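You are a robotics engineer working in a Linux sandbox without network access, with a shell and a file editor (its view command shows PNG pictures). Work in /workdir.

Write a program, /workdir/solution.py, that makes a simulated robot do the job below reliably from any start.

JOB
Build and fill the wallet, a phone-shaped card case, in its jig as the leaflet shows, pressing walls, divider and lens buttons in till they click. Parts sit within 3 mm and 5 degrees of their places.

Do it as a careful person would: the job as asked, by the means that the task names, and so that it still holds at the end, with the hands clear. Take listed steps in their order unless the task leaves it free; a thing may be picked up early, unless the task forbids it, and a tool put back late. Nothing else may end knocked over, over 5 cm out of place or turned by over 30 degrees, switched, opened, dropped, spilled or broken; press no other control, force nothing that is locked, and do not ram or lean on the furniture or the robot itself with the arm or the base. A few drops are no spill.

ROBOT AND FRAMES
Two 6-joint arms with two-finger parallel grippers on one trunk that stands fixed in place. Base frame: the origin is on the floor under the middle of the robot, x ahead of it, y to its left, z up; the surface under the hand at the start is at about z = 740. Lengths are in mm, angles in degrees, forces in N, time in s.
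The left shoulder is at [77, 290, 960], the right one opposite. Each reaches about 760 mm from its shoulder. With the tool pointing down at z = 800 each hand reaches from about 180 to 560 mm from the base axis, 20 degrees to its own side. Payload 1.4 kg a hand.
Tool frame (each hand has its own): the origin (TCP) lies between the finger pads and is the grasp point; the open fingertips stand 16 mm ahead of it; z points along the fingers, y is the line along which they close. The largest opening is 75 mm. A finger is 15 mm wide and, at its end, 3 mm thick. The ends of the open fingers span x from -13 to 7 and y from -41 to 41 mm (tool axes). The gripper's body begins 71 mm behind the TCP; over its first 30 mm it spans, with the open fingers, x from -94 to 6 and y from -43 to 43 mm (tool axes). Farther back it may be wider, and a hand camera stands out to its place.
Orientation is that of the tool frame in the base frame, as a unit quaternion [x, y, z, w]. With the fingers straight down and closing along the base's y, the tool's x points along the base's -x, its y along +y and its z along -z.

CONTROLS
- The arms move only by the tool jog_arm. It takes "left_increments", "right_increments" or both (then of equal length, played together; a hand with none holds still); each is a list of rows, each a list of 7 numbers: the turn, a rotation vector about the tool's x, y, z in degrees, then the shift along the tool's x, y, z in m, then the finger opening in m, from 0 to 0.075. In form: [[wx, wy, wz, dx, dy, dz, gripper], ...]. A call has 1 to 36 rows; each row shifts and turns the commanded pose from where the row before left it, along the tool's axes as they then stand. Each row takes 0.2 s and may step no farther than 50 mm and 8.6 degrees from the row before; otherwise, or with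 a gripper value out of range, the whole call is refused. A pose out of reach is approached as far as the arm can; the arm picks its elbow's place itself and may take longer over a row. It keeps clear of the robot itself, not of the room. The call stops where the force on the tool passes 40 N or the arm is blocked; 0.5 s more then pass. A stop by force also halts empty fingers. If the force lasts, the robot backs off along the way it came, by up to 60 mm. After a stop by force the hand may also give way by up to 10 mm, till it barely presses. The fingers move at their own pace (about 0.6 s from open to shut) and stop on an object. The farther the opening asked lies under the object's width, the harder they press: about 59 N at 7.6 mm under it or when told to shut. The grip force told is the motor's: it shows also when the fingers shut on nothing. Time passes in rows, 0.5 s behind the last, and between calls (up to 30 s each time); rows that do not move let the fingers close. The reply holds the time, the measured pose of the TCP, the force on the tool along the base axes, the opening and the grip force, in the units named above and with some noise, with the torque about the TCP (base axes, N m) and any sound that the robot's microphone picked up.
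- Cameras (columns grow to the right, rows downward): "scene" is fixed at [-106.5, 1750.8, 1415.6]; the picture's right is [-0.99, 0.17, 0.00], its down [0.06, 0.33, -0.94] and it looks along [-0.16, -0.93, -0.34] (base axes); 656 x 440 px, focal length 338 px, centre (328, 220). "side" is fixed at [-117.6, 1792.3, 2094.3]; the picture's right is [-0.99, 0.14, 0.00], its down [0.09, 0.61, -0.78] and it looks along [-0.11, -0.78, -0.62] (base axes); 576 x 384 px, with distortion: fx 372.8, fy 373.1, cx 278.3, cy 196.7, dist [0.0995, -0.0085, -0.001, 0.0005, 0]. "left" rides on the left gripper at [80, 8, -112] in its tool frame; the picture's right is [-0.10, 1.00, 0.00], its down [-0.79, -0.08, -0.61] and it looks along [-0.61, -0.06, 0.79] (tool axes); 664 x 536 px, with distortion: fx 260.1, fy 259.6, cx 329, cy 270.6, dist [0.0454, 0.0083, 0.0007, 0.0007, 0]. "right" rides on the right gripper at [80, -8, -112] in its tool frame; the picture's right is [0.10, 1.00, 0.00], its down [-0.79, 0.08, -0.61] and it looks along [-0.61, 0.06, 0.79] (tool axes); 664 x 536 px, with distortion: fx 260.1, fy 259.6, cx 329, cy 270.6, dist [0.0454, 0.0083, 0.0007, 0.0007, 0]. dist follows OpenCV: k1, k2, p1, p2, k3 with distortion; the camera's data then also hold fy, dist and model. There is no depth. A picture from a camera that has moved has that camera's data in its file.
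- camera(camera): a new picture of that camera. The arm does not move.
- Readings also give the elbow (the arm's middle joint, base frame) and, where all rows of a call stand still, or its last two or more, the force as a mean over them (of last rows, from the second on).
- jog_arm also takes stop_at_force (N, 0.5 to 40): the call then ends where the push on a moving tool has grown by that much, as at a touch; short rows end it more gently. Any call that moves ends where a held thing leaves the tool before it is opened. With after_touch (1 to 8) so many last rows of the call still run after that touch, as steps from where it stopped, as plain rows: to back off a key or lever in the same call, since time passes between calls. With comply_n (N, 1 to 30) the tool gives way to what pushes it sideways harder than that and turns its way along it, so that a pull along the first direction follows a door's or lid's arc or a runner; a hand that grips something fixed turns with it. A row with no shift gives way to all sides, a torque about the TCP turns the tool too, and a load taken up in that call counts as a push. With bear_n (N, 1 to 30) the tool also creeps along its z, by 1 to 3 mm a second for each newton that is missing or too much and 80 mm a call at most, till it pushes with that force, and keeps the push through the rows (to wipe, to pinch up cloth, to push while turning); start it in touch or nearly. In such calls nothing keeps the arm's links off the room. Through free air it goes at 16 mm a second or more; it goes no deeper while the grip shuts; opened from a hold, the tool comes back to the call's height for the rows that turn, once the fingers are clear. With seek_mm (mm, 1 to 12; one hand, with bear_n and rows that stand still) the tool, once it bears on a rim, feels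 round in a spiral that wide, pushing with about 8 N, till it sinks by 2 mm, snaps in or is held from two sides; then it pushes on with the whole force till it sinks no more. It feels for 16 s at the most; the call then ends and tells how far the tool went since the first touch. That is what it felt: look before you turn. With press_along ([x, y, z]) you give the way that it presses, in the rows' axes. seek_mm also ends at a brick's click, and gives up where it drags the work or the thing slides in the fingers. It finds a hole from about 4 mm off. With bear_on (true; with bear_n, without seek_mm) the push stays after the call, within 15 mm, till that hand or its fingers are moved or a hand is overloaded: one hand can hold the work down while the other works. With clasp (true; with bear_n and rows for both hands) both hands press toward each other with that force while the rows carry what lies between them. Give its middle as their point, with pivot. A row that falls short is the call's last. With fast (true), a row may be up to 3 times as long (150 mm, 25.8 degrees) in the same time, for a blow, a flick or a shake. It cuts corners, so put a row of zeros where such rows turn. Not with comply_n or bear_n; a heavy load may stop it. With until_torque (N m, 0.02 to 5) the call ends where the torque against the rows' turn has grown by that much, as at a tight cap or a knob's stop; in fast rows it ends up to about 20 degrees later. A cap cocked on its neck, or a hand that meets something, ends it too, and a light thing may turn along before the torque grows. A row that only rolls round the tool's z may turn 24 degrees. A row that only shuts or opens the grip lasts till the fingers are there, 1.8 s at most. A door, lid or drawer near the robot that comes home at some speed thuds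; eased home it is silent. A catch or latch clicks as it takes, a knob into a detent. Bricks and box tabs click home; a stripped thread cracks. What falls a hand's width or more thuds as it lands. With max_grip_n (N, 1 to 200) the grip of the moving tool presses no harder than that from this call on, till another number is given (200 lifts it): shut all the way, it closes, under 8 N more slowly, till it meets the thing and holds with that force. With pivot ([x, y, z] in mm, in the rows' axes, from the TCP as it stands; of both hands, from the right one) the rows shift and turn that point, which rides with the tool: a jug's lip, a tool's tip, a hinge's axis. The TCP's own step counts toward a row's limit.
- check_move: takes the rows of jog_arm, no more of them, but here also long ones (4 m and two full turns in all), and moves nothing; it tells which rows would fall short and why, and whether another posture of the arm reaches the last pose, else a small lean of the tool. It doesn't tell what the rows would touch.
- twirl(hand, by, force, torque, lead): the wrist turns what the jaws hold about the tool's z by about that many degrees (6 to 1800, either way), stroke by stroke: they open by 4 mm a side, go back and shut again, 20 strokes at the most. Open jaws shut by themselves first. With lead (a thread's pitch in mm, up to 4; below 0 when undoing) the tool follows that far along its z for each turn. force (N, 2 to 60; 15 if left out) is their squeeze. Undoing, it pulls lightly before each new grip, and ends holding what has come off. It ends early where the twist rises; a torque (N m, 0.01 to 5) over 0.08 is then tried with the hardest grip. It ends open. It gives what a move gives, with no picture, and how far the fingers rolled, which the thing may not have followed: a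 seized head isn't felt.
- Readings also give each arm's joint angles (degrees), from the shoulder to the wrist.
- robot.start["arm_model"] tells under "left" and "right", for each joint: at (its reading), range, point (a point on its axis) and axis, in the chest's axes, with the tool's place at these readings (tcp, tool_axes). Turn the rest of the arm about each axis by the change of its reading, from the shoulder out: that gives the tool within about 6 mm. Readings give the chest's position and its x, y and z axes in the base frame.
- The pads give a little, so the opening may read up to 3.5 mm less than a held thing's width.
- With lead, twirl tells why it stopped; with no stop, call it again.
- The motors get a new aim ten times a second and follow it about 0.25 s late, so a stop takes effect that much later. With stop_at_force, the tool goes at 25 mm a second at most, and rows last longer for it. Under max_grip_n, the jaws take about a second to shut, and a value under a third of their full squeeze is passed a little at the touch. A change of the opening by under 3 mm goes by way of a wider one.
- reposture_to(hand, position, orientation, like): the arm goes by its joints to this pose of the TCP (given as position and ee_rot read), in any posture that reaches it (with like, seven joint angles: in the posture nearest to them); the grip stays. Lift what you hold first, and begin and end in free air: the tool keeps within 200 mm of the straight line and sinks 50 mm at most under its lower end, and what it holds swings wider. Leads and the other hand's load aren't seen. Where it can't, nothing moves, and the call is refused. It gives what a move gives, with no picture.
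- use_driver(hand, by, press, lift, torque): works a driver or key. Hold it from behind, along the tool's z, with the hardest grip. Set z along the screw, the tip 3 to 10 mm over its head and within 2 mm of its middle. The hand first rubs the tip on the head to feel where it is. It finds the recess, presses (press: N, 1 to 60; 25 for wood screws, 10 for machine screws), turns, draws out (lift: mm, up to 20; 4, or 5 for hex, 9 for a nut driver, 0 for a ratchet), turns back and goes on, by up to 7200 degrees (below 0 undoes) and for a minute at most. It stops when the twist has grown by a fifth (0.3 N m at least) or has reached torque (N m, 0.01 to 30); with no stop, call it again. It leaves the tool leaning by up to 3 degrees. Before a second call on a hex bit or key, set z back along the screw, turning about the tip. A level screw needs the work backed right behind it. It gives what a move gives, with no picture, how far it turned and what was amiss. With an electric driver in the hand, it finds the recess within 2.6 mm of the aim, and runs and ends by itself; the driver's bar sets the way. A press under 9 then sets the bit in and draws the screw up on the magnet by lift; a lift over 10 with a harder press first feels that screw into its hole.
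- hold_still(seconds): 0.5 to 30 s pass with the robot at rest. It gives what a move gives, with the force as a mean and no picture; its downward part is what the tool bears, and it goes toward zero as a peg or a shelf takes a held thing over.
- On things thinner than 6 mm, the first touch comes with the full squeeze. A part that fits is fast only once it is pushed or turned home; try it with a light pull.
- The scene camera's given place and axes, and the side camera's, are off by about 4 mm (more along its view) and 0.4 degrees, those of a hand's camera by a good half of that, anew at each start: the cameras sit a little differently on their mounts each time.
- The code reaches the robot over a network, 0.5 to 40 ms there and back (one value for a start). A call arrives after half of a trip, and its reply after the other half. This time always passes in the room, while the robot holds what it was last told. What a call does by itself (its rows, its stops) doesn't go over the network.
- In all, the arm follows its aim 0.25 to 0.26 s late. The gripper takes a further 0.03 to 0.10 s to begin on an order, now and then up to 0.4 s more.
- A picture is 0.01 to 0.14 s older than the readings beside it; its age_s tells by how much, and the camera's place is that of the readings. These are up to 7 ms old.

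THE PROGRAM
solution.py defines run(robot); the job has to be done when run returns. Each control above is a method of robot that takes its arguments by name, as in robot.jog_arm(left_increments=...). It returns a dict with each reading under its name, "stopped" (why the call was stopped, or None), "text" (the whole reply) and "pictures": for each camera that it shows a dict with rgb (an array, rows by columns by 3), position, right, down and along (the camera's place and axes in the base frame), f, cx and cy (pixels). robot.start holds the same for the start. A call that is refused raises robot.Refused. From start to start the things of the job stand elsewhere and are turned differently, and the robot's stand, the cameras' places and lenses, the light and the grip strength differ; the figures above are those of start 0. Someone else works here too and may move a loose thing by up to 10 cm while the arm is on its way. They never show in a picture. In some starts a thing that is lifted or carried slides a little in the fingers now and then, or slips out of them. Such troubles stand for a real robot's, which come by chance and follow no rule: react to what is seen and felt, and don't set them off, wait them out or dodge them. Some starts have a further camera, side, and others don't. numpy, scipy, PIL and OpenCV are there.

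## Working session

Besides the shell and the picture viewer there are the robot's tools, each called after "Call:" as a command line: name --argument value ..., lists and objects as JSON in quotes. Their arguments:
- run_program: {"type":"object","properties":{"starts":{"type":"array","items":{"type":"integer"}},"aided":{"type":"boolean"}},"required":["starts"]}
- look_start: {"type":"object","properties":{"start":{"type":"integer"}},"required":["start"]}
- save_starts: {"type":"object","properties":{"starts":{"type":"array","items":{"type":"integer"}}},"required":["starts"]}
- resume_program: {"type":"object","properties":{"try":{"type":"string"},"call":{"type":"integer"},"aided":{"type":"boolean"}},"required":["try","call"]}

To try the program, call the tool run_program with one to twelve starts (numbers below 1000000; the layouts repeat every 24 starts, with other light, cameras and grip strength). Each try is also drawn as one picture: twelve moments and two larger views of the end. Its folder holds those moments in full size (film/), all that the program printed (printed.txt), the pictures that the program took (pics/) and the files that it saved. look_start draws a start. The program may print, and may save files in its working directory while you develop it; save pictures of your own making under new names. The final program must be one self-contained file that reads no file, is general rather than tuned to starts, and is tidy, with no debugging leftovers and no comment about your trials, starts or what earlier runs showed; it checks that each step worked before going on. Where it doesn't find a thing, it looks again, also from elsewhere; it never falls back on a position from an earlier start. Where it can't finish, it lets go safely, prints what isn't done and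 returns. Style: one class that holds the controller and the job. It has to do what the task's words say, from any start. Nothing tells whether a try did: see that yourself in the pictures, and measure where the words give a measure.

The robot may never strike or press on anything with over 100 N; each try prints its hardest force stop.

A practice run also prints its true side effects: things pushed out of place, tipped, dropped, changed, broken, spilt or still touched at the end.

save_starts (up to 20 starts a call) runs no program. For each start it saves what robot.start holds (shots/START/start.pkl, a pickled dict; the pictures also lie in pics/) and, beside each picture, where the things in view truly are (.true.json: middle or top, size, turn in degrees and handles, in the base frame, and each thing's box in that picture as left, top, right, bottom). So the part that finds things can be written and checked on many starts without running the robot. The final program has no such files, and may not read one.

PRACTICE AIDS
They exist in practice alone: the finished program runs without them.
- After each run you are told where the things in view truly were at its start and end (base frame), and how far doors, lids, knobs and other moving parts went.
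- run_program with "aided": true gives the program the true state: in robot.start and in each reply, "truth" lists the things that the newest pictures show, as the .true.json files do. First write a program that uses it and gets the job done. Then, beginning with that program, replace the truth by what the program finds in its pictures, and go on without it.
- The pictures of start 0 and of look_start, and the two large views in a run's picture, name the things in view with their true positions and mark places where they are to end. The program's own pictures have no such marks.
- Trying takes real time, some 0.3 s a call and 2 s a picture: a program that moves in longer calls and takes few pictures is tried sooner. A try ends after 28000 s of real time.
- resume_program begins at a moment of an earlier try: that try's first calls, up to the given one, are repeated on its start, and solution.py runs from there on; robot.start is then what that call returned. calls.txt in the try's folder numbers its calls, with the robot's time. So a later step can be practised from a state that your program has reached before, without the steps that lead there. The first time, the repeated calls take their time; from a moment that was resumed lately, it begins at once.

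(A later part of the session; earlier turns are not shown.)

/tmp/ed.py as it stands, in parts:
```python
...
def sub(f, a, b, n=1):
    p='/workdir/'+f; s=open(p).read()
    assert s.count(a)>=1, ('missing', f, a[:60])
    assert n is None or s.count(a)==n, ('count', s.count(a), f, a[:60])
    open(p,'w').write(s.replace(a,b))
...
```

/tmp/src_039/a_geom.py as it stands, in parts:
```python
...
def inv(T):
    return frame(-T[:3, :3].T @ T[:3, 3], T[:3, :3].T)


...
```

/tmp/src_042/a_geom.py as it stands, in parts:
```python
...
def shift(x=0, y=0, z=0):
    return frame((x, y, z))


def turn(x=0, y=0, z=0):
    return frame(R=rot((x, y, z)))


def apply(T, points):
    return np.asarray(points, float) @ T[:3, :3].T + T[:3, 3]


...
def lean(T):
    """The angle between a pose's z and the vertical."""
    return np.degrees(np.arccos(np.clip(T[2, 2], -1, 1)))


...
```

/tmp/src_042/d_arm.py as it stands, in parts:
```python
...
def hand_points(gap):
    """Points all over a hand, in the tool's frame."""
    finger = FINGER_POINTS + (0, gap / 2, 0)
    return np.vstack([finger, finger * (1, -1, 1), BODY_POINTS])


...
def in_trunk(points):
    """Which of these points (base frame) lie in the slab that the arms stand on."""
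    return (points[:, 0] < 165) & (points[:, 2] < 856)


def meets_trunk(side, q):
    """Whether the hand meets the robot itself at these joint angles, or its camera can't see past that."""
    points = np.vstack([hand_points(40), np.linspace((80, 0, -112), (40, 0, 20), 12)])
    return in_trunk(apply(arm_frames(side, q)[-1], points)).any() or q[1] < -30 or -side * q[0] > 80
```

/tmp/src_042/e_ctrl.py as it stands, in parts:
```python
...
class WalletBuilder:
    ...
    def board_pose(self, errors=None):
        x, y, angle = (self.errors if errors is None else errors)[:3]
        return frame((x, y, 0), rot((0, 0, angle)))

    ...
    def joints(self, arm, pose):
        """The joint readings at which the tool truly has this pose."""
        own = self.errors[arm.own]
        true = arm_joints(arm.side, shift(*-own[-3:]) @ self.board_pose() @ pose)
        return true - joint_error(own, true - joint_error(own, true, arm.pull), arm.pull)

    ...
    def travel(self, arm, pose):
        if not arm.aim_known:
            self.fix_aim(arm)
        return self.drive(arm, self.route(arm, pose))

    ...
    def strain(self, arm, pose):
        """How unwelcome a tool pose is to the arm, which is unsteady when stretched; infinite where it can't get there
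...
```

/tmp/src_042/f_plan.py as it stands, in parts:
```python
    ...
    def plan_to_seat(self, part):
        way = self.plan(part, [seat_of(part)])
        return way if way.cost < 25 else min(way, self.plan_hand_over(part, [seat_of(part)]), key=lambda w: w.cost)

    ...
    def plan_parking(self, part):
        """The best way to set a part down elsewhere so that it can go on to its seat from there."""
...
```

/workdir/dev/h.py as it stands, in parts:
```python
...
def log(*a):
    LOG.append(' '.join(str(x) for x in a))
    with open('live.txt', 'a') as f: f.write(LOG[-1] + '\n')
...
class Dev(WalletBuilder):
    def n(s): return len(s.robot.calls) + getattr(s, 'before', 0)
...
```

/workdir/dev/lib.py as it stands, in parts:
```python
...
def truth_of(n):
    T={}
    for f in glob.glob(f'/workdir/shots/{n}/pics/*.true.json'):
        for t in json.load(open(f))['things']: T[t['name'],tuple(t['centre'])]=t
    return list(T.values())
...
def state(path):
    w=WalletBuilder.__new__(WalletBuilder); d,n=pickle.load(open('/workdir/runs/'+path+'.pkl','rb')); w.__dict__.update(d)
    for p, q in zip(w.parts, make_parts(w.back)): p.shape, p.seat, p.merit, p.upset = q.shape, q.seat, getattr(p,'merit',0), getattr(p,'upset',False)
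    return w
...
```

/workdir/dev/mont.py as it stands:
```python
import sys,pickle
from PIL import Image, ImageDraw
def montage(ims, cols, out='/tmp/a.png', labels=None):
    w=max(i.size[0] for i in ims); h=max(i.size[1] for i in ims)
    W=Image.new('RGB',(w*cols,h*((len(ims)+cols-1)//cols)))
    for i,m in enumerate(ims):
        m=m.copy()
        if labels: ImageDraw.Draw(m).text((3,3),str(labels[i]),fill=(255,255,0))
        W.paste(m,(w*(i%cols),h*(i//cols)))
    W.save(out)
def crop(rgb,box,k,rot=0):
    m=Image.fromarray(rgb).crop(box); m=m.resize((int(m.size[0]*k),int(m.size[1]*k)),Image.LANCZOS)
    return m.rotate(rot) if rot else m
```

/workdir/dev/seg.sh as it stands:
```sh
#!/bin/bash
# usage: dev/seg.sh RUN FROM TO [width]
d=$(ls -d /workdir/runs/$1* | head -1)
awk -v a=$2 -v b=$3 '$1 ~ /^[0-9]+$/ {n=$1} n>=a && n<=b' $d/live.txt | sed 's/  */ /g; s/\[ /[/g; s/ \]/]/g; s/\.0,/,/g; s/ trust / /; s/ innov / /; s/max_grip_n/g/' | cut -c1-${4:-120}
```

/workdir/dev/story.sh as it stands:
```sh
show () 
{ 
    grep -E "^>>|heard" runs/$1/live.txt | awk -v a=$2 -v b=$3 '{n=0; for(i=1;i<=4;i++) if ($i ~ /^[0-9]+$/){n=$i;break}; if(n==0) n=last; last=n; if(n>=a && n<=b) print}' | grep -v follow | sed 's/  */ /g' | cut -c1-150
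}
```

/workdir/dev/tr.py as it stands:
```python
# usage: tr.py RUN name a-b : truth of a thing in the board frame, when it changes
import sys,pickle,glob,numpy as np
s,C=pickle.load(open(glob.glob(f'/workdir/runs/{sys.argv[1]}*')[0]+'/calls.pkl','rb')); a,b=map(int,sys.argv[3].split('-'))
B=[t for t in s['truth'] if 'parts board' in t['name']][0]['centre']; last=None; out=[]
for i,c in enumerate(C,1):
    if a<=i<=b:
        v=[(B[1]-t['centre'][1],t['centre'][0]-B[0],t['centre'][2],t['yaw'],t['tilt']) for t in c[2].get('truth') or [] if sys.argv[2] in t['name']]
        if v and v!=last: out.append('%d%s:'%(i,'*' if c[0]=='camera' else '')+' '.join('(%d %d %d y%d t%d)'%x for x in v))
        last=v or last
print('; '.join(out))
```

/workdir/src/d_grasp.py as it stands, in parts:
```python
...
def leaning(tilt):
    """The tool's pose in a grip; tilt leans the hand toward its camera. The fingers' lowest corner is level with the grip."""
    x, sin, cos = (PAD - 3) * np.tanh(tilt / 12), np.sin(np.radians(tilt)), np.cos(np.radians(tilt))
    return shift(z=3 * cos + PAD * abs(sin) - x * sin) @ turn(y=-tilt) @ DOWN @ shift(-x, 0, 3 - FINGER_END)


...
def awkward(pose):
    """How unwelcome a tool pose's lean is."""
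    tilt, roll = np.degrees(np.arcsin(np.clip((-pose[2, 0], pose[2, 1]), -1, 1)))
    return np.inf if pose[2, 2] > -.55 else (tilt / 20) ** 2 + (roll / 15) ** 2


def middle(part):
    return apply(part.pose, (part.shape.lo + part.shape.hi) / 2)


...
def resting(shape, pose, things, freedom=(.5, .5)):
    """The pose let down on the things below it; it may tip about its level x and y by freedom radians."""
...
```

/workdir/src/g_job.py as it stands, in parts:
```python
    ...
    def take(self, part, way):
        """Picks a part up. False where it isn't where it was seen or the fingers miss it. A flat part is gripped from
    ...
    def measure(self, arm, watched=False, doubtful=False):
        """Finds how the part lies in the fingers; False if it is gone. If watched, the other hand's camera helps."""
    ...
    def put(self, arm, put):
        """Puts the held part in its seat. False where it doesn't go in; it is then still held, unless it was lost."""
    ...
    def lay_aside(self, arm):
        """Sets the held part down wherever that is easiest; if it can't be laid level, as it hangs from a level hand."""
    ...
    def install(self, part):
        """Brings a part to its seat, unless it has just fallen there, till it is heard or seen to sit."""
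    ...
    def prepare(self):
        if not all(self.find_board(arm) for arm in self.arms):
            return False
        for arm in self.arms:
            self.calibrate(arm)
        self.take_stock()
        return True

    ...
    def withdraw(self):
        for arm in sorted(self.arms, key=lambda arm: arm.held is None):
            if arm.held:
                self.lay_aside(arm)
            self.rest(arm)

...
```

View /tmp/a.png

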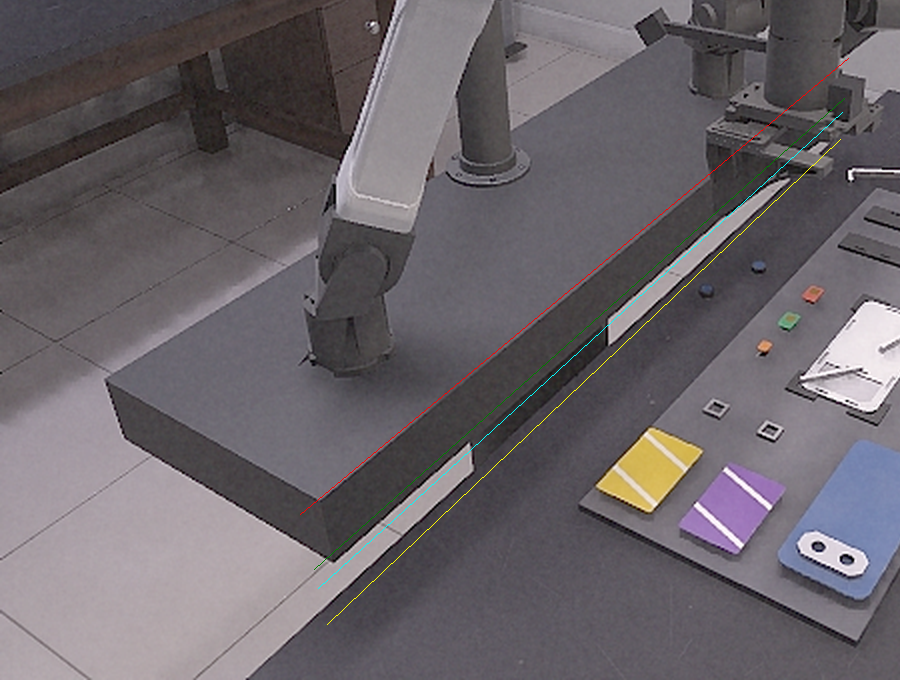

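```bash
cd /workdir; cat > /tmp/e1.py <<'E'
exec(open('dev/ed.py').read())
sub('src/d_arm.py','''    """Which of these points (base frame) lie in the slab that the arms stand on."""
    return (points[:, 0] < 165) & (points[:, 2] < 856)''','''    """Which of these points (base frame) lie in the slab that the arms stand on, or in the column under it."""
    return (points[:, 0] < np.where(points[:, 2] > 787, 165, 148)) & (points[:, 2] < 856)''')
E
python3 /tmp/e1.py; cat > /tmp/t1.py <<'E'
exec(open('dev/lib.py').read())
w=state('042_start109/k13')
p=w.parts[13]
for y in (-189,-194,-199,-204):
    p.pose=resting(p.shape,shift(-11.5,y,746),[w.board],(0,0)); p.on_stand=False
    t=time.time(); way=w.plan_to_seat(p); print(y,way.cost,time.time()-t)
    if way.cost<np.inf:
        T=way.take.pose; print(way.arm.name,np.degrees(np.arcsin([-T[2,0],T[2,1]])),way.take.opening,way.take.cost,way.put.cost,w.joints(way.arm,T))
    top=shift(-11.5,y,751); o=[]
    for arm,a,r,tilt in itertools.product(w.arms,range(0,360,30),(0,-25,25),(0, -7.5, 7.5, 15, 22.5, 30, 42, 55)):
        pose=top@turn(z=a)@turn(x=r)@leaning(tilt); o.append((round(awkward(pose)+w.strain(arm,pose)+(tilt/15)**2,1),arm.name,a,r,tilt))
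    print(sorted(o)[:2])
E
python3 /tmp/t1.py
```

```text
-189 11.52125118553045 0.6123068332672119
left [-37.5   0. ] 29.9 6.464357867915769 5.056893317614679 [-56.55  61.23  -8.94 -15.28  -6.06   7.94]
[(np.float64(3.9), 'left', 30, -25, 0), (np.float64(4.0), 'left', 0, -25, 0)]
-194 inf 0.6214504241943359
[(np.float64(15.2), 'left', 330, -25, 42), (np.float64(16.3), 'left', 300, -25, 42)]
-199 inf 0.5170769691467285
[(np.float64(inf), 'left', 0, -25, -7.5), (np.float64(inf), 'left', 0, -25, 0)]
-204 inf 0.5148959159851074
[(np.float64(inf), 'left', 0, -25, -7.5), (np.float64(inf), 'left', 0, -25, 0)]
```

```bash
cd /workdir; cat > /tmp/e1.py <<'E'
exec(open('dev/ed.py').read())
sub('src/d_arm.py','hand_points(40), np','hand_points(26), np')
sub('src/g_job.py','(0, -7.5, 7.5, 15, 22.5, 30, 42, 55)','(0, -7.5, 7.5, 15, 22.5, 30, 42, 55, -25, -40)')
E
python3 /tmp/e1.py; sed -i 's/(0, -7.5, 7.5, 15, 22.5, 30, 42, 55)/(0, -7.5, 7.5, 15, 22.5, 30, 42, 55,-25,-40)/' /tmp/t1.py; python3 /tmp/t1.py; timeout 250 python3 dev/planall.py "[11,4]" & timeout 250 python3 dev/planall.py "[13,23,15]"; wait
```

```text
-189 11.52125118553045 0.5782489776611328
left [-37.5   0. ] 29.9 6.464357867915769 5.056893317614679 [-56.55  61.23  -8.94 -15.28  -6.06   7.94]
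[(np.float64(3.9), 'left', 30, -25, 0), (np.float64(4.0), 'left', 0, -25, 0)]
-194 inf 0.6913375854492188
[(np.float64(3.9), 'left', 30, -25, 0), (np.float64(4.0), 'left', 0, -25, 0)]
-199 inf 0.5094249248504639
[(np.float64(8.2), 'left', 150, 25, -25), (np.float64(8.3), 'left', 30, -25, -25)]
-204 inf 0.4915144443511963
[(np.float64(21.1), 'left', 30, -25, -40), (np.float64(inf), 'left', 0, -25, -40)]
11 [475  55] l13 l7 l6 l5 l15 lH29 rH19 l6 l11 r10 r10 r7 l7 (13:inf) 19s
4 [525 -95] (0:19)r8 r7 r5 r4 ? r14 r5 l12 (8:18)r11 r5 r6 r8 r4 l28 9s
13 [375  55] (4:8)l8 l3 l3 l3 l12 (6:7)lH18 l4 l5 (8:11)l7 r4 r4 r4 l3 r11 33s
23 [375  55] l8 l3 l3 l3 l13 l4 l4 l4 r9 r4 r4 r4 (12:37)r27 l3 64s
15 [375 -95] r7 r3 r2 r2 r12 r7 r5 r6 l19 r3 r3 r3 r3 r7 9s
```

```bash
cd /workdir; ls runs/037_start11/k*.pkl | tr '\n' ' '; cat > /tmp/t2.py <<'E'
exec(open('dev/lib.py').read())
for t in truth_of(11):
    if 'lens' in t['name']: print(t['centre'],t['tilt'],t['yaw'],t['size'])
w=state('037_start11/k11')
w.cover.pose,w.cover.done,w.cover.on_stand=w.cover.seat,True,False
for p in w.parts[12:]:
    if p.pose is None: print(None); continue
    print(p.name,apply(w.board_pose(),middle(p)),lean(p.pose),(w.board_pose()@p.pose)[:3,2],p.merit)
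    way=w.plan_to_seat(p); print(way.cost)
    if way.cost==np.inf: print('park',w.plan_parking(p).cost)
E
python3 /tmp/t2.py
```

```text
runs/037_start11/k0.pkl runs/037_start11/k1.pkl runs/037_start11/k10.pkl runs/037_start11/k11.pkl runs/037_start11/k2.pkl runs/037_start11/k3.pkl runs/037_start11/k4.pkl runs/037_start11/k5.pkl runs/037_start11/k6.pkl runs/037_start11/k7.pkl runs/037_start11/k8.pkl runs/037_start11/k9.pkl [560.0, 136.0, 754.0] 0 -169.0 [17.0, 17.0, 11.0]
[607.0, 2.0, 748.0] 59 -162.0 [17.0, 17.0, 11.0]
far lens [557.01 129.19 754.51] 0.00736053363496802 [0. 0. 1.] 0
7.114797167827288
near lens [596.42  -4.88 744.16] 126.88443523051052 [-0.8   0.01 -0.6 ] 0
inf
park inf
```

```bash
cd /workdir; cat dev/full.py; cat dev/h.py; cat dev/mk.sh dev/res.sh
```

```text
def experiment(robot):
    if not RESUME: return Dev(robot).work()
    w = resumed(robot, RESUME)
    for part in w.parts[FIRST:LAST]:
        if not w.install(part): log('>> FAILED', part.name); break


# ================================================================ dev harness
import pickle, time, os, sys, traceback
np.set_printoptions(suppress=True, linewidth=200, precision=2)
LOG = []; FITS = 'fits'; CAP = 600
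def log(*a):
    LOG.append(' '.join(str(x) for x in a))
    with open('live.txt', 'a') as f: f.write(LOG[-1] + '\n')
class Proxy:
    def __init__(s, robot):
        s.r = robot; s.start = robot.start; s.Refused = robot.Refused; s.calls = []; s.limit = 9999; s.truth = robot.start.get('truth')
    def __getattr__(s, name):
        def call(**kw):
            if len(s.calls) > s.limit: raise RuntimeError('CAP')
            t = time.time(); r = getattr(s.r, name)(**kw)
            if r.get('truth'): s.truth = r['truth']
            s.calls.append((name, kw, {k: ({c: {a: b for a, b in p.items() if a != 'rgb'} for c, p in v.items()} if k == 'pictures' else v) for k, v in r.items()}, time.time() - t))
            return r
        return call
def odd(text):
    return [l for l in text.split('\n') if l and not l.startswith(('left_', 'right_', 'clock', 'chest', 'right joints', 'left joints', 'truth'))]
class Dev(WalletBuilder):
    def n(s): return len(s.robot.calls) + getattr(s, 'before', 0)
    def jog(s, arm, aims, **o):
        ok = super().jog(arm, aims, **o)
        log(s.n(), 'jog', arm.name[0], len(aims), o or '', 'tip', (s.tool(arm) @ TIP)[:3, 3], 'F', np.array(s.reply[arm.name + '_force']), 'gap', arm.gap, s.reply[arm.name + '_finger_force'], s.reply['stopped'] or '', *odd(s.reply['text']))
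        return ok
    def locate(s, arm, view, *a):
        g = s.tool(arm); super().locate(arm, view, *a)
        log(s.n(), 'look', arm.name[0], 'trust %.2f' % view.trust, 'innov', offset(s.tool(arm) @ TIP, g @ TIP))
    def converge(s, arm, miss, *a):
        n = s.n(); ok = super().converge(arm, miss, *a)
        log('   converge', ok, s.n() - n, '%.2f' % miss())
        return ok
    def refit(s, part, views, *a, **k):
        f = super().refit(part, views, *a, **k)
        log('   refit', part.name, len(views), 'share %.2f n %d' % (f.share, f.count), 'moved', offset(f.pose, part.pose))
        for v in views: s.draw(v, [f], part.name, part)
        return f
    def find(s, part, views, *a, **k):
        f = super().find(part, views, *a, **k)
        if not f.merit: log('>> find', s.n(), part.name, 'NONE'); return f
        c = apply(f.pose, (part.shape.lo + part.shape.hi) / 2)
        log('>> find', s.n(), part.name, len(views), '%.2f/%.2f' % (f.score, f.share), 'lean %.0f' % lean(f.pose), c.round(), s.near_truth(part, f.pose) or '')
        for v in sorted([v for v in views if v], key=lambda v: norm(v.pose[:3, 3] - c))[:2]: s.draw(v, [f], part.name, part)
        return f
    def lose(s, part): log('>> LOSE', s.n(), part.name); super().lose(part)
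    def sight(s, part):
        m = super().sight(part); t = s.near_truth(part, part.seat); log('>> sight', s.n(), m, t or '')
        if part.kind in ('sim', 'pin'):
            vs = [{k: x for k, x in vars(v).items() if k != 'image'} for v in s.last_views]
            pickle.dump((vs, [p is part for p in s.parts].index(True), [p.pose for p in s.parts], s.back.pose, [p.done for p in s.parts], t, m), open('case_%d.pkl' % s.n(), 'wb'))
        s.last_views = None
        return m
    def follow(s, host, views):
        p = host.pose; super().follow(host, views); log('>> follow', s.n(), host.name, misplaced_(host.pose, host.seat))
    def tuck(s, part, *a): log('>> TUCK', s.n(), a[1]); super().tuck(part, *a)
    def rub(s, part, *a): log('>> RUB', s.n(), part.name, *a); super().rub(part, *a)
    def park(s, part): log('>> PARK', s.n(), part.name); super().park(part)
    def lay_aside(s, arm): log('>> ASIDE', s.n()); super().lay_aside(arm)
    def hand_over(s, way): log('>> HANDOVER', s.n()); r = super().hand_over(way); log('>> handed', s.n(), r and r.name); return r
    def calibrate(s, arm): r = super().calibrate(arm); log('>> calib', s.n(), r, offset(arm.mount, arm.given_mount)); return r
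    def near_truth(s, part, pose):
        c = apply(s.board_pose() @ pose, (part.shape.lo + part.shape.hi) / 2)
        ts = [t for t in s.robot.truth or [] if TRUE_NAME(part) in t['name']]
        t = min(ts, key=lambda t: norm(t['centre'] - c), default=None)
        return t and (t['centre'], t['yaw'], t['tilt'])
    def take(s, part, way):
        log('>> TAKE', s.n(), part.name, way.arm.name, 'cost %.1f' % way.cost, 'open %.0f %.0f' % (way.take.opening, way.put.opening), 'grip', way.grasp.grip[:3, 3], 'tilt %.0f' % lean(way.grasp.hand @ DOWN), 'H' if way.second else '')
        ok = super().take(part, way); log('>> took', s.n(), ok, 'gap', way.arm.gap, offset(way.arm.hold @ way.grasp.grip, way.grasp.hold @ way.grasp.grip) if ok else '')
        return ok
    def measure(s, arm, *a):
        h, part = arm.hold, arm.held; ok = super().measure(arm, *a); log('>> measure', s.n(), ok, *a, 'changed', offset(arm.hold @ arm.grasp.grip, h @ arm.grasp.grip))
        return ok
    def close_ups(s, *a):
        s.last_views = None; v = super().close_ups(*a); s.last_views = v; return v
    def land(s, arm, hold, goal, *a):
        n = s.n(); r = super().land(arm, hold, goal, *a); s.landed = goal if arm.held else None; log('>> land', n, s.n(), 'Fz', s.reply[arm.name + '_force'][2], 'clicks', s.clicks, s.pops, offset(inv(goal) @ s.tool(arm) @ hold, np.eye(4))[:3])
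        return r
    def review(s): log('>> REVIEW', s.n()); s.robot.limit = len(s.robot.calls) + CAP; super().review(); s.last_views = None
    def press_home(s, part, *a): log('>> PRESS', s.n(), part.name); super().press_home(part, *a)
    def hover_over(s, arm, goal):
        n = s.n(); ok = super().hover_over(arm, goal); log('>> hover', n, s.n(), ok, misplaced(arm.held, goal)); return ok
    def look(s, arm):
        v = super().look(arm)
        if getattr(s, 'landed', None) is not None and arm.held: log('>>    at', misplaced(arm.held, s.landed))
        s.landed = None
        return v
    def install(s, part):
        s.last_views = None; s.robot.limit = len(s.robot.calls) + CAP; s.keep('k%d' % [p is part for p in s.parts].index(True)); ok = super().install(part)
        log('>> DONE' if ok else '>> FAILED', s.n(), part.name, s.near_truth(part, part.seat) or '', 'clock', s.reply['clock']); return ok
    def draw(s, view, fits, name, part=None):
        k = 3; c = project(view, apply(fits[0].pose, (fits[0].shape.lo + fits[0].shape.hi) / 2))
        pts = project(view, apply(fits[0].pose, fits[0].shape.points)); w = int(np.clip(np.abs(pts - c).max() + 15, 45, 200)); k = 170 / w
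        M = np.array([[k, 0, -(c[0] - w) * k], [0, k, -(c[1] - .8 * w) * k]])
        im = cv2.warpAffine(((view.rgb / 255.) ** .8 * 255).astype(np.uint8), M, (340, 272), flags=cv2.INTER_CUBIC)
        for f in fits:
            e = visible_edges(view, f, [t for t in s.things() if t is not part])
            for p in project(view, apply(f.pose, e.points)) @ M[:, :2].T + M[:, 2]:
                cv2.circle(im, (int(p[0] * 8), int(p[1] * 8)), 5, (255, 0, 0), -1, cv2.LINE_AA, 3)
        cv2.putText(im, '%d %s %.2f' % (s.n(), name, fits[0].share), (3, 14), 0, .45, (255, 255, 0))
        os.makedirs(FITS, exist_ok=True); cv2.imwrite('%s/%04d_%d.jpg' % (FITS, s.n(), len(LOG)), im[..., ::-1], [1, 93])
    def keep(s, name):
        r = s.robot; s.robot = None
        pickle.dump((s.__dict__, len(r.calls) + getattr(s, 'before', 0)), open(name + '.pkl', 'wb')); s.robot = r
        log('KEEP', name, len(r.calls) + getattr(s, 'before', 0))
    def load(s, path):
        r = s.robot; d, n = pickle.load(open(path, 'rb')); s.__dict__.update(d); s.robot = r; s.before = n
    def true(s, name):
        out = []
        for t in s.robot.truth:
            if name in t['name']: out.append(t)
        return out
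def run(robot):
    p = Proxy(robot); t0 = time.time()
    try:
        experiment(p)
    except Exception:
        log(traceback.format_exc()); print(traceback.format_exc()[-300:])
    open('log.txt', 'w').write('\n'.join(LOG) + '\n')
    pickle.dump(({k: ({c: {a: b for a, b in q.items() if a != 'rgb'} for c, q in v.items()} if k == 'pictures' else v) for k, v in p.start.items()}, p.calls), open('calls.pkl', 'wb'))
    print('calls', len(p.calls), 'real %.0f s' % (time.time() - t0), 'in calls %.0f s' % sum(c[3] for c in p.calls))
def resumed(robot, path):
    w = Dev.__new__(Dev); w.robot = robot; w.load('/workdir/runs/' + path + '.pkl'); w.note(robot.start); return w
def misplaced_(a, b): return offset(inv(b) @ a, np.eye(4))[[0, 1, 5]]
def TRUE_NAME(part): return {'strip': 'divider' if 'div' in part.name else 'long wall', 'lens': 'lens', 'cover': 'cover', 'insert': 'insert', 'pin': 'eject'}.get(part.kind, ' '.join(part.name.split()[:2]).replace(' card', ' travel'))
#!/bin/bash
# usage: dev/mk.sh [experiment.py]
cd /workdir
if [ -n "$1" ]; then cat src/*.py dev/h.py "$@" > solution.py; else cat src/*.py > solution.py; fi
python3 -m py_compile solution.py && wc -l solution.py
#!/bin/bash
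# usage: dev/res.sh RUN [from] : compact story of a run
for d in /workdir/runs/$1*; do echo "== $(basename $d)"; grep -E "took.*False|>> +at |sight|DONE|FAIL|RUB|TUCK|LOSE|PARK|ASIDE|HANDOVER|handed|^[A-Za-z]*Error|pop|snap|PRESS|REVIEW" $d/live.txt | python3 -c "
import sys,re
out=[]
for l in sys.stdin:
    l=re.sub(r'\s+',' ',l).strip().replace('>> ','').replace('[ ','[').replace(' ]',']').replace('.0,',',').replace('.0]',']')
    if 'heard' in l: l=l.split()[0]+' '+l[l.index('heard')+7:].upper()
    elif l.startswith('at'): l='at['+' '.join('%.1f'%float(x) for x in re.findall(r'-?\d+\.?\d*',l)[:3])+']'
    elif l.startswith('sight') and 'None' not in l:
        v=re.findall(r'-?\d+\.?\d*',l); l='sight%s[%.1f %.1f %.1f|%.0f %.0f %.0f]t%s'%(v[0],*map(float,v[1:7]),v[-1] if len(v)>7 else '')
    elif l.startswith(('DONE','FAILED')): l=re.sub(r' \(.*| clock.*','',l)+'\n'
    out.append(l)
print(' '.join(out).replace('\n ','\n').strip()[:${2:-3000}])
"; done
```

```bash
cd /workdir; cat > dev/e_pick.py <<'E'
class Pick(Dev):
    def put(s, arm, put):
        s.travel(arm, shift(z=34) @ put.goal @ inv(arm.hold)); s.measure(arm, True); log('>> PUT', s.n(), arm.held is not None)
        if not arm.held: return False
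        s.lay_aside(arm); return True
def experiment(robot):
    w = Pick(robot); w.prepare()
    y = w.board_pose()[1, 3]
    for i in ([8] if y < -90 else []) + [12, 13]:
        w.install(w.parts[i])
    w.withdraw()
E
dev/mk.sh dev/e_pick.py; rm -rf /tmp/src_043; cp -r src /tmp/src_043
```

```text
2234 solution.py
```

Call:
run_program --starts '[11,4,23,15]' --aided true

```text
start 11: the program ran to its end; ended at 443 s after 177 calls; force stops 0; side effects: none; picture: runs/043_start11/film.png
truly, at the start (base frame, mm): sim pocket insert middle [559.0, 55.0, 759.0], turned 0.0 degrees; red sim card middle [387.0, 110.0, 756.0], turned -90.0 degrees; green sim card middle [387.0, 55.0, 756.0], turned -90.0 degrees; orange eject pin middle [387.0, -3.0, 757.0], turned -90.0 degrees; yellow travel card middle [383.0, -195.0, 756.0], turned -90.0 degrees; purple travel card middle [463.0, -195.0, 756.0], turned -90.0 degrees; blue wallet cover middle [555.0, -148.0, 761.0], turned -90.0 degrees; long wall strip middle [580.0, 299.0, 751.0], turned 98.0 degrees; long wall strip middle [422.0, -37.0, 751.0], turned 92.0 degrees; white end wall middle [342.0, 356.0, 748.0], turned -146.0 degrees; grey end wall middle [447.0, 377.0, 750.0], turned -154.0 degrees; divider strip middle [298.0, 145.0, 744.0], turned -140.0 degrees; black lens button middle [560.0, 136.0, 754.0], turned -169.0 degrees; black lens button middle [607.0, 2.0, 748.0], turned -162.0 degrees; slotted wallet back middle [475.0, 55.0, 751.0], turned -90.0 degrees; wallet parts board middle [475.0, 55.0, 748.0], turned -90.0 degrees
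truly, at the end (base frame, mm): sim pocket insert middle [559.0, 55.0, 759.0], turned 0.0 degrees; red sim card middle [387.0, 110.0, 756.0], turned -90.0 degrees; green sim card middle [387.0, 55.0, 756.0], turned -90.0 degrees; orange eject pin middle [387.0, -3.0, 757.0], turned -90.0 degrees; yellow travel card middle [383.0, -195.0, 756.0], turned -90.0 degrees; purple travel card middle [463.0, -195.0, 756.0], turned -90.0 degrees; blue wallet cover middle [555.0, -148.0, 761.0], turned -90.0 degrees; long wall strip middle [580.0, 299.0, 751.0], turned 98.0 degrees; long wall strip middle [415.0, -67.0, 751.0], turned 92.0 degrees; white end wall middle [342.0, 356.0, 748.0], turned -146.0 degrees; grey end wall middle [447.0, 377.0, 750.0], turned -154.0 degrees; divider strip middle [298.0, 145.0, 744.0], turned -140.0 degrees; black lens button middle [310.0, 28.0, 745.0], turned 160.0 degrees; black lens button middle [377.0, -36.0, 754.0], turned -99.0 degrees; slotted wallet back middle [475.0, 55.0, 751.0], turned -90.0 degrees; wallet parts board middle [475.0, 55.0, 748.0], turned -90.0 degrees
calls 177 real 535 s in calls 276 s

start 4: the program ran to its end; ended at 314 s after 134 calls; force stops 0; side effects: none; picture: runs/043_start4/film.png
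truly, at the start (base frame, mm): sim pocket insert middle [609.0, -95.0, 759.0], turned 0.0 degrees; red sim card middle [437.0, -40.0, 756.0], turned -90.0 degrees; green sim card middle [437.0, -95.0, 756.0], turned -90.0 degrees; orange eject pin middle [437.0, -153.0, 757.0], turned -90.0 degrees; yellow travel card middle [433.0, -345.0, 756.0], turned -90.0 degrees; purple travel card middle [513.0, -345.0, 756.0], turned -90.0 degrees; blue wallet cover middle [605.0, -298.0, 761.0], turned -90.0 degrees; long wall strip middle [412.0, 41.0, 753.0], turned -167.0 degrees; long wall strip middle [363.0, -62.0, 750.0], turned -165.0 degrees; white end wall middle [544.0, 134.0, 757.0], turned -145.0 degrees; grey end wall middle [575.0, 226.0, 751.0], turned -169.0 degrees; black lens button middle [457.0, -461.0, 745.0], turned 114.0 degrees; black lens button middle [673.0, 19.0, 745.0], turned 76.0 degrees; wallet parts board middle [525.0, -95.0, 748.0], turned -90.0 degrees; slotted wallet back middle [525.0, -95.0, 751.0], turned -90.0 degrees
truly, at the end (base frame, mm): sim pocket insert middle [609.0, -95.0, 759.0], turned 0.0 degrees; red sim card middle [437.0, -40.0, 756.0], turned -90.0 degrees; green sim card middle [437.0, -95.0, 756.0], turned -90.0 degrees; orange eject pin middle [437.0, -153.0, 757.0], turned -90.0 degrees; yellow travel card middle [433.0, -345.0, 756.0], turned -90.0 degrees; purple travel card middle [513.0, -345.0, 756.0], turned -90.0 degrees; blue wallet cover middle [605.0, -298.0, 761.0], turned -90.0 degrees; long wall strip middle [412.0, 41.0, 753.0], turned -167.0 degrees; long wall strip middle [363.0, -62.0, 750.0], turned -165.0 degrees; white end wall middle [544.0, 134.0, 757.0], turned -145.0 degrees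; grey end wall middle [575.0, 226.0, 751.0], turned -169.0 degrees; divider strip middle [560.0, -125.0, 758.0], turned 15.0 degrees; black lens button middle [369.0, -14.0, 745.0], turned 174.0 degrees; black lens button middle [335.0, 72.0, 745.0], turned 27.0 degrees; wallet parts board middle [525.0, -95.0, 748.0], turned -90.0 degrees; slotted wallet back middle [525.0, -95.0, 751.0], turned -90.0 degrees
calls 134 real 397 s in calls 208 s

start 23: the program ran to its end; ended at 464 s after 224 calls; force stops 0; side effects: none; picture: runs/043_start23/film.png
truly, at the start (base frame, mm): sim pocket insert middle [459.0, 55.0, 759.0], turned 0.0 degrees; red sim card middle [287.0, 110.0, 756.0], turned -90.0 degrees; green sim card middle [287.0, 55.0, 756.0], turned -90.0 degrees; orange eject pin middle [287.0, -3.0, 757.0], turned -90.0 degrees; yellow travel card middle [283.0, -195.0, 756.0], turned -90.0 degrees; purple travel card middle [363.0, -195.0, 756.0], turned -90.0 degrees; blue wallet cover middle [455.0, -148.0, 761.0], turned -90.0 degrees; long wall strip middle [403.0, 119.0, 757.0], turned 21.0 degrees; long wall strip middle [454.0, 308.0, 757.0], turned 143.0 degrees; white end wall middle [193.0, 50.0, 744.0], turned -32.0 degrees; grey end wall middle [354.0, 348.0, 755.0], turned -38.0 degrees; divider strip middle [526.0, 162.0, 744.0], turned 177.0 degrees; black lens button middle [233.0, -56.0, 748.0], turned 74.0 degrees; black lens button middle [297.0, 158.0, 754.0], turned -170.0 degrees; slotted wallet back middle [375.0, 55.0, 751.0], turned -90.0 degrees; wallet parts board middle [375.0, 55.0, 748.0], turned -90.0 degrees
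truly, at the end (base frame, mm): sim pocket insert middle [459.0, 55.0, 759.0], turned 0.0 degrees; red sim card middle [287.0, 110.0, 756.0], turned -90.0 degrees; green sim card middle [287.0, 55.0, 756.0], turned -90.0 degrees; orange eject pin middle [295.0, 6.0, 750.0], turned -101.0 degrees; yellow travel card middle [283.0, -195.0, 756.0], turned -90.0 degrees; purple travel card middle [363.0, -195.0, 756.0], turned -90.0 degrees; blue wallet cover middle [455.0, -147.0, 761.0], turned -90.0 degrees; long wall strip middle [404.0, 119.0, 757.0], turned 21.0 degrees; long wall strip middle [454.0, 308.0, 757.0], turned 143.0 degrees; white end wall middle [193.0, 50.0, 744.0], turned -32.0 degrees; grey end wall middle [354.0, 348.0, 755.0], turned -38.0 degrees; divider strip middle [526.0, 162.0, 744.0], turned 177.0 degrees; black lens button middle [377.0, -72.0, 754.0], turned 3.0 degrees; black lens button middle [294.0, -31.0, 754.0], turned 176.0 degrees; slotted wallet back middle [375.0, 55.0, 751.0], turned -90.0 degrees; wallet parts board middle [375.0, 55.0, 748.0], turned -90.0 degrees
calls 224 real 582 s in calls 345 s

start 15: the program ran to its end; ended at 288 s after 124 calls; force stops 0; side effects: none; picture: runs/043_start15/film.png
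truly, at the start (base frame, mm): sim pocket insert middle [459.0, -95.0, 759.0], turned 0.0 degrees; red sim card middle [287.0, -40.0, 756.0], turned -90.0 degrees; green sim card middle [287.0, -95.0, 756.0], turned -90.0 degrees; orange eject pin middle [287.0, -153.0, 757.0], turned -90.0 degrees; yellow travel card middle [283.0, -345.0, 756.0], turned -90.0 degrees; purple travel card middle [363.0, -345.0, 756.0], turned -90.0 degrees; blue wallet cover middle [455.0, -298.0, 761.0], turned -90.0 degrees; long wall strip middle [468.0, 19.0, 754.0], turned -114.0 degrees; long wall strip middle [340.0, 71.0, 757.0], turned -34.0 degrees; white end wall middle [197.0, -117.0, 744.0], turned 161.0 degrees; grey end wall middle [238.0, 23.0, 749.0], turned -58.0 degrees; divider strip middle [400.0, -53.0, 758.0], turned 124.0 degrees; black lens button middle [317.0, -94.0, 754.0], turned -3.0 degrees; black lens button middle [507.0, -76.0, 747.0], turned -37.0 degrees; slotted wallet back middle [375.0, -95.0, 751.0], turned -90.0 degrees; wallet parts board middle [375.0, -95.0, 748.0], turned -90.0 degrees
truly, at the end (base frame, mm): sim pocket insert middle [457.0, -94.0, 759.0], turned 0.0 degrees; red sim card middle [286.0, -40.0, 756.0], turned -90.0 degrees; green sim card middle [286.0, -95.0, 756.0], turned -90.0 degrees; orange eject pin middle [286.0, -153.0, 757.0], turned -90.0 degrees; yellow travel card middle [282.0, -345.0, 756.0], turned -90.0 degrees; purple travel card middle [362.0, -345.0, 756.0], turned -90.0 degrees; blue wallet cover middle [454.0, -297.0, 761.0], turned -90.0 degrees; long wall strip middle [465.0, 20.0, 754.0], turned -114.0 degrees; long wall strip middle [338.0, 71.0, 757.0], turned -34.0 degrees; white end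 wall middle [296.0, 14.0, 753.0], turned 178.0 degrees; grey end wall middle [236.0, 23.0, 750.0], turned -57.0 degrees; divider strip middle [395.0, -48.0, 755.0], turned -178.0 degrees; black lens button middle [315.0, 31.0, 754.0], turned 174.0 degrees; black lens button middle [405.0, 29.0, 754.0], turned 1.0 degrees; wallet parts board middle [372.0, -95.0, 748.0], turned -90.0 degrees; slotted wallet back middle [372.0, -95.0, 751.0], turned -90.0 degrees
calls 124 real 377 s in calls 208 s
```

```bash
cd /workdir; . dev/story.sh; for n in 11 4 23 15; do echo "== $n"; show 043_start$n 36 999 | grep -v "find.* 8 \|land\|   at " | cut -c1-130; done
```

```text
== 11
>> find 41 far lens 2 0.91/0.90 lean 0 [-81. 85. 755.] ([560.0, 136.0, 754.0], -169.0, 0)
>> TAKE 41 far lens left cost 7.0 open 30 26 grip [0. 0. 2.] tilt 23 
>> measure 51 True changed [-0.33 -0.02 -0. 0.02 0. -0.01]
>> took 51 True gap 15.4 [-0.83 -0.02 0.39 0.02 0.26 -0.01]
>> measure 56 True True changed [ 0.05 -0.02 0.01 0.03 0.03 -0.01]
>> PUT 56 True
>> ASIDE 56
>> measure 58 True changed [-0.06 0.02 0. 0.02 0. -0.01]
>> DONE 64 far lens ([607.0, 2.0, 748.0], -162.0, 59) clock 163.0
>> find 69 near lens 2 0.25/0.71 lean 134 [ 53. 126. 745.] ([607.0, 2.0, 748.0], -162.0, 59)
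>> PARK 69 near lens
>> RUB 69 near lens [ 0.75 -34.99]
>> find 85 near lens 2 0.27/0.45 lean 27 [ 18. 73. 749.] ([607.0, 2.0, 747.0], -167.0, 47)
>> LOSE 85 near lens
>> find 90 near lens 2 0.32/0.65 lean 46 [ 53. 133. 748.] ([607.0, 2.0, 747.0], -167.0, 47)
>> find 114 near lens 2 0.22/0.71 lean 52 [ 53. 131. 747.] ([607.0, 2.0, 747.0], -167.0, 47)
>> PARK 114 near lens
>> TAKE 114 near lens right cost 36.6 open 30 26 grip [0. 0. 2.] tilt 90 
>> measure 124 True changed [0. 0. 0. 0. 0. 0.]
>> took 124 True gap 15.6 [-0.43 0. -0.4 0. 0.56 0. ]
>> measure 126 True changed [-1.24 -0.24 -0. -0. -0.03 -0.03]
>> find 137 near lens 2 0.48/0.66 lean 90 [ 54. -182. 748.] ([293.0, 0.0, 748.0], 46.0, 92)
>> TAKE 137 near lens right cost 38.2 open 25 26 grip [0. 0. 2.] tilt 53 
>> measure 162 True changed [ 0.92 -0.02 0. 0.04 0.01 -0.05]
>> took 162 True gap 15.2 [ 0.11 -0.02 0.97 0.04 0.11 -0.05]
>> measure 167 True True changed [-0.05 0.13 -0. 0.14 0.02 -0.18]
>> PUT 167 True
>> ASIDE 167
>> measure 169 True changed [-0.18 0.03 -0. 0.11 0.01 -0.14]
>> DONE 176 near lens ([377.0, -36.0, 754.0], -99.0, 0) clock 437.9
== 4
>> find 42 far lens 2 0.15/0.57 lean 0 [-114. 148. 746.] ([673.0, 19.0, 745.0], 76.0, 0)
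>> LOSE 42 far lens
>> find 46 far lens 2 0.73/0.54 lean 0 [-114. 148. 746.] ([673.0, 19.0, 745.0], 76.0, 0)
>> find 68 far lens 2 0.51/0.59 lean 0 [-114. 148. 746.] ([673.0, 19.0, 745.0], 76.0, 0)
>> TAKE 68 far lens left cost 32.3 open 24 26 grip [0. 0. 2.] tilt 45 
>> measure 91 True changed [0. 0. 0. 0. 0. 0.]
>> took 91 True gap 15.5 [-0.95 0. 0.05 0. -0.32 0. ]
>> measure 96 True True changed [-0.21 -0. 0. -0.01 -0.03 0.01]
>> PUT 96 True
>> ASIDE 96
>> measure 98 True changed [ 0.08 0. 0. -0.04 0.01 0.04]
>> DONE 105 far lens ([335.0, 72.0, 745.0], 27.0, 0) clock 253.4
>> find 110 near lens 2 0.83/0.76 lean 0 [365. -68. 746.] ([457.0, -461.0, 745.0], 114.0, 0)
>> TAKE 110 near lens right cost 4.2 open 30 26 grip [0. 0. 2.] tilt 0 
>> measure 120 True changed [-0.11 -0.06 0. -0.03 0.02 0. ]
>> took 120 True gap 15.6 [ 0.24 -0.06 -1.13 -0.03 0.1 0. ]
>> measure 125 True True changed [-0.03 -0.01 0. -0.03 0.03 -0. ]
>> PUT 125 True
>> ASIDE 125
>> measure 127 True changed [-0.05 0.03 -0. 0.01 0.01 -0. ]
>> DONE 133 near lens ([369.0, -14.0, 745.0], 174.0, 0) clock 308.9
== 23
>> find 40 far lens 2 0.54/0.80 lean 90 [ 111. -142. 748.] ([233.0, -56.0, 748.0], 74.0, 92)
>> PARK 40 far lens
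>> TAKE 40 far lens right cost 31.2 open 30 26 grip [0. 0. 2.] tilt 105 
>> measure 50 True changed [-0.14 -0.05 0. 0.01 -0. -0.02]
>> took 50 True gap 15.9 [ 0.63 -0.05 0.45 0.01 0.12 -0.02]
>> measure 52 True changed [-0.04 -0.11 0.01 -0. -0.02 0.01]
>> find 64 far lens 2 0.41/0.85 lean 90 [126. 3. 757.] ([378.0, -71.0, 757.0], 48.0, 92)
>> TAKE 64 far lens right cost 27.2 open 24 26 grip [0. 0. 2.] tilt 53 
>> took 96 False gap 29.1 
>> find 100 far lens 2 0.46/0.76 lean 90 [123. 5. 757.] ([381.0, -68.0, 757.0], -112.0, 92)
>> TAKE 100 far lens right cost 27.2 open 24 26 grip [0. 0. 2.] tilt 53 
>> took 131 False gap 29.1 
>> find 135 far lens 2 0.46/0.75 lean 90 [123. 4. 757.] ([379.0, -69.0, 757.0], -122.0, 92)
>> TAKE 135 far lens right cost 27.3 open 24 26 grip [0. 0. 2.] tilt 53 
>> took 166 False gap 29.1 
>> find 170 far lens 2 0.75/0.82 lean 52 [136. 28. 756.] ([403.0, -81.0, 756.0], 71.0, 46)
>> TAKE 170 far lens left cost 17.8 open 31 26 grip [0. 0. 2.] tilt 53 
>> measure 181 True changed [0. 0. 0. 0. 0. 0.]
>> took 181 True gap 15.6 [-0.03 0. -0.04 0. 0.3 0. ]
>> measure 186 True True changed [ 0.64 -0.02 0.19 3.1 -14.76 -1.17]
>> PUT 186 True
>> ASIDE 186
>> measure 188 True changed [ 0.17 -0.03 0.01 0.12 0.09 -0.08]
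>> DONE 195 far lens ([377.0, -72.0, 754.0], 3.0, 0) clock 394.2
>> find 199 near lens 2 0.84/0.73 lean 0 [-103. -78. 755.] ([297.0, 158.0, 754.0], -170.0, 0)
>> TAKE 199 near lens left cost 2.7 open 30 26 grip [0. 0. 2.] tilt 0 
>> measure 209 True changed [ 0.06 -0.02 0. -0.01 0. 0. ]
>> took 209 True gap 15.3 [-0.51 -0.02 0.17 -0.01 0.13 0. ]
>> measure 215 True True changed [-0.14 -0.09 0. -0.03 0.04 -0. ]
>> PUT 215 True
>> ASIDE 215
>> measure 217 True changed [ 0.16 0.05 0. 0.01 0.01 -0. ]
>> DONE 223 near lens ([377.0, -72.0, 754.0], 3.0, 0) clock 459.9
== 15
>> find 39 white end wall 2 0.87/0.70 lean 6 [ 22. -178. 744.] ([197.0, -117.0, 744.0], 161.0, 6)
>> TAKE 39 white end wall left cost 17.8 open 19 13 grip [-8. 0. 4.] tilt 38 
>> measure 50 True changed [0. 0. 0. 0. 0. 0.]
>> took 50 True gap 2.3 [0.69 0. 0.14 0. 0.41 0. ]
>> measure 55 True True changed [0. 0. 0. 0. 0. 0.]
>> PUT 55 True
>> ASIDE 55
>> measure 57 True changed [0. 0. 0. 0. 0. 0.]
>> DONE 66 white end wall ([298.0, 14.0, 753.0], 178.0, 6) clock 177.5
>> find 71 far lens 2 0.79/0.75 lean 0 [ -1. -58. 755.] ([317.0, -94.0, 754.0], -3.0, 0)
>> TAKE 71 far lens right cost 2.3 open 30 26 grip [0. 0. 2.] tilt 0 
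>> measure 81 True changed [0.24 0.07 0.01 0.05 0.03 0. ]
>> took 81 True gap 15.3 [ 0.69 0.07 -0.76 0.05 0.07 0. ]
>> measure 86 True True changed [ 0.06 -0. 0.01 -0. 0.03 0. ]
>> PUT 86 True
>> ASIDE 86
>> measure 88 True changed [ 0.1 -0. 0.01 -0.02 0.02 0. ]
>> DONE 94 far lens ([507.0, -76.0, 747.0], -37.0, 27) clock 236.9
>> find 98 near lens 2 0.81/0.77 lean 23 [-19. 132. 747.] ([507.0, -76.0, 747.0], -37.0, 27)
>> TAKE 98 near lens right cost 6.1 open 30 26 grip [0. 0. 2.] tilt 30 
>> measure 109 True changed [ 0.05 -0.1 0. -0.02 0.01 0.01]
>> took 109 True gap 15.5 [ 0.09 -0.1 0.72 -0.02 0.24 0.01]
>> measure 114 True True changed [ 1.46 0.01 -0.52 1.8 15.16 -0.15]
>> PUT 114 True
>> ASIDE 114
>> measure 116 True changed [-0.01 0.15 -0. 0.04 -0. -0.04]
>> DONE 123 near lens ([315.0, 31.0, 754.0], 174.0, 0) clock 284.0
```

```bash
cd /workdir; python3 dev/tr.py 043_start15 board 0-124 | cut -c1-100 | tail -5; python3 dev/tr.py 043_start15 divider 0-124 | cut -c1-100| tail -5;  python3 dev/tr.py 043_start15 lens 98-124 | cut -c1-100| tail -8; python3 dev/tr.py 043_start23 lens 170-195 | cut -c1-100| tail -8; python3 dev/tr.py 043_start23 eject 0-224 | cut -c1-100| tail -5; dev/seg.sh 043_start23 64 97 120
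```

```text
1:(0 0 748 y-90 t0); 107:(0 -3 748 y-90 t0)
1:(-42 25 758 y124 t0); 107:(-47 20 755 y-178 t90); 120:(-47 20 755 y-177 t90); 121:(-47 20 755 y-17
98*:(-126 -56 754 y174 t0) (-19 132 747 y-37 t27); 106:(-126 -56 754 y174 t0) (-18 132 748 y-39 t27)
170*:(136 28 756 y71 t46) (-103 -78 754 y-170 t0); 178:(136 28 756 y70 t47) (-103 -78 754 y-170 t0);
1:(58 -88 757 y-90 t0); 68:(57 -88 760 y-93 t21); 70:(56 -88 760 y-93 t21); 71:(55 -87 760 y-92 t17)
64 look r 0.79 [0.27 -1.18 -0.01 -0.07 0.25 -0.4]
>> find 64 far lens 2 0.41/0.85 lean 90 [126. 3. 757.] ([378, -71, 757.0], 48, 92)
>> TAKE 64 far lens right cost 27.2 open 24 26 grip [0. 0. 2.] tilt 53 
66 jog r 32 tip [122.76 -5.28 769.94] F [-0.8 -0.8 1.] gap 24.2 0.2 head pan, tilt: [3.3, 66.5]
67 look r 0.79 [0.9 0.15 -0.84 0.36 -0.45 0.36]
 refit far lens 1 share 0.65 n 25 moved [0.01 0.02 -0.01 0.05 -0.03 0.26]
68 jog r 3 tip [123.86 -4.38 764.12] F [-1.8 -0.6 4.6] gap 23.9 0.0 head pan, tilt: [3.3, 66.5]
69 look r 0.79 [-0.61 -0.69 -0.02 -0.01 -0.06 0.16]
70 jog r 5 tip [123.27 -4.84 763.52] F [-3. -2.6 5.1] gap 23.9 0.0 head pan, tilt: [3.3, 66.5]
71 jog r 5 tip [122.97 -4.64 763.32] F [-2.5 -3.1 6.7] gap 23.9 0.0 head pan, tilt: [3.3, 66.5]
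72 jog r 5 tip [121.43 -3.43 763.24] F [-1.4 -0.4 5.6] gap 23.9 0.0 head pan, tilt: [3.3, 66.5]
73 jog r 5 tip [120.94 -2.96 763.03] F [-2. -1. 5.6] gap 23.9 0.1 head pan, tilt: [3.3, 66.5]
74 jog r 5 tip [120.41 -2.46 762.89] F [-1.7 -0.6 5.7] gap 23.9 0.1 head pan, tilt: [3.3, 66.5]
75 jog r 5 tip [120.11 -2.27 762.7] F [-1.8 -0.5 4.8] gap 23.9 0.1 head pan, tilt: [3.3, 66.5]
76 jog r 5 tip [119.83 -2.26 762.48] F [-2. -1.4 6.4] gap 23.9 0.0 head pan, tilt: [3.3, 66.5]
77 jog r 5 tip [118.92 -1.49 762.38] F [-1.9 -0.7 6.4] gap 23.9 0.0 head pan, tilt: [3.3, 66.5]
78 jog r 5 tip [118.42 -1.11 762.08] F [-1.9 0.2 7.2] gap 23.9 0.1 head pan, tilt: [3.3, 66.5]
79 jog r 5 tip [118.18 -0.84 761.9] F [-1.4 0.6 6.4] gap 24.2 0.1 head pan, tilt: [3.3, 66.5]
80 jog r 5 tip [117.99 -0.93 761.58] F [-2.4 0.1 6.8] gap 24.2 0.4 head pan, tilt: [3.3, 66.5]
81 jog r 5 tip [117.6 -0.55 761.65] F [-1.2 1.3 6.8] gap 24.2 0.0 head pan, tilt: [3.3, 66.5]
82 jog r 5 tip [117.8 -0.65 761.47] F [-1.5 0. 7.1] gap 24.2 0.1 head pan, tilt: [3.3, 66.5]
83 jog r 5 tip [117.19 -0.37 761.44] F [-1.2 0.5 5.4] gap 24.2 1.0 head pan, tilt: [3.3, 66.5]
84 jog r 5 tip [116.92 -0.3 761.04] F [-0.7 1.2 4.8] gap 24.2 0.7 head pan, tilt: [3.3, 66.5]
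85 jog r 5 tip [116.89 0.1 761.21] F [-1.2 1.3 8.6] gap 24.2 0.1 head pan, tilt: [3.3, 66.5]
86 jog r 5 tip [116.98 0.11 761.21] F [-0.5 1.3 5.9] gap 24.2 0.1 head pan, tilt: [3.3, 66.5]
87 jog r 5 tip [117.2 -0.01 761.12] F [-0.9 1.7 6.6] gap 24.2 0.5 head pan, tilt: [3.3, 66.5]
88 jog r 5 tip [117.1 -0.1 761.11] F [-0.7 1.8 6.5] gap 24.2 0.2 head pan, tilt: [3.3, 66.5]
89 jog r 5 tip [117.3 -0.01 761.11] F [-1.2 0.7 7.] gap 24.2 0.3 head pan, tilt: [3.3, 66.5]
90 jog r 5 tip [117.2 -0.1 761.11] F [-1.3 1.9 6.2] gap 24.2 0.3 head pan, tilt: [3.3, 66.5]
91 jog r 5 tip [117.3 -0.1 761.12] F [-0.8 1.8 5.5] gap 24.2 0.2 head pan, tilt: [3.3, 66.5]
92 jog r 5 tip [117.3 -0.02 761.03] F [-2. 1.5 5.4] gap 24.2 0.5 head pan, tilt: [3.3, 66.5]
93 jog r 5 tip [117.3 -0.11 761.03] F [-1.7 1.8 7.] gap 24.2 0.5 head pan, tilt: [3.3, 66.5]
94 look r 0.79 [-1.23 0.36 0.29 0.15 0.24 0.04]
 converge False 25 5.46
95 jog r 1 tip [117.51 -1.01 760.38] F [-1.4 0.7 5.5] gap 29.1 0.6 head pan, tilt: [3.3, 66.5]
96 jog r 7 tip [124.89 -3.04 780.71] F [1. 1.1 -1.9] gap 29.1 0.0 head pan, tilt: [3.3, 66.5]
>> took 96 False gap 29.1 
97 jog r 11 tip [98.84 -23.28 792.36] F [-0.4 1. 0.4] gap 9.1 0.1 head pan, tilt: [3.3, 66.5]
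```

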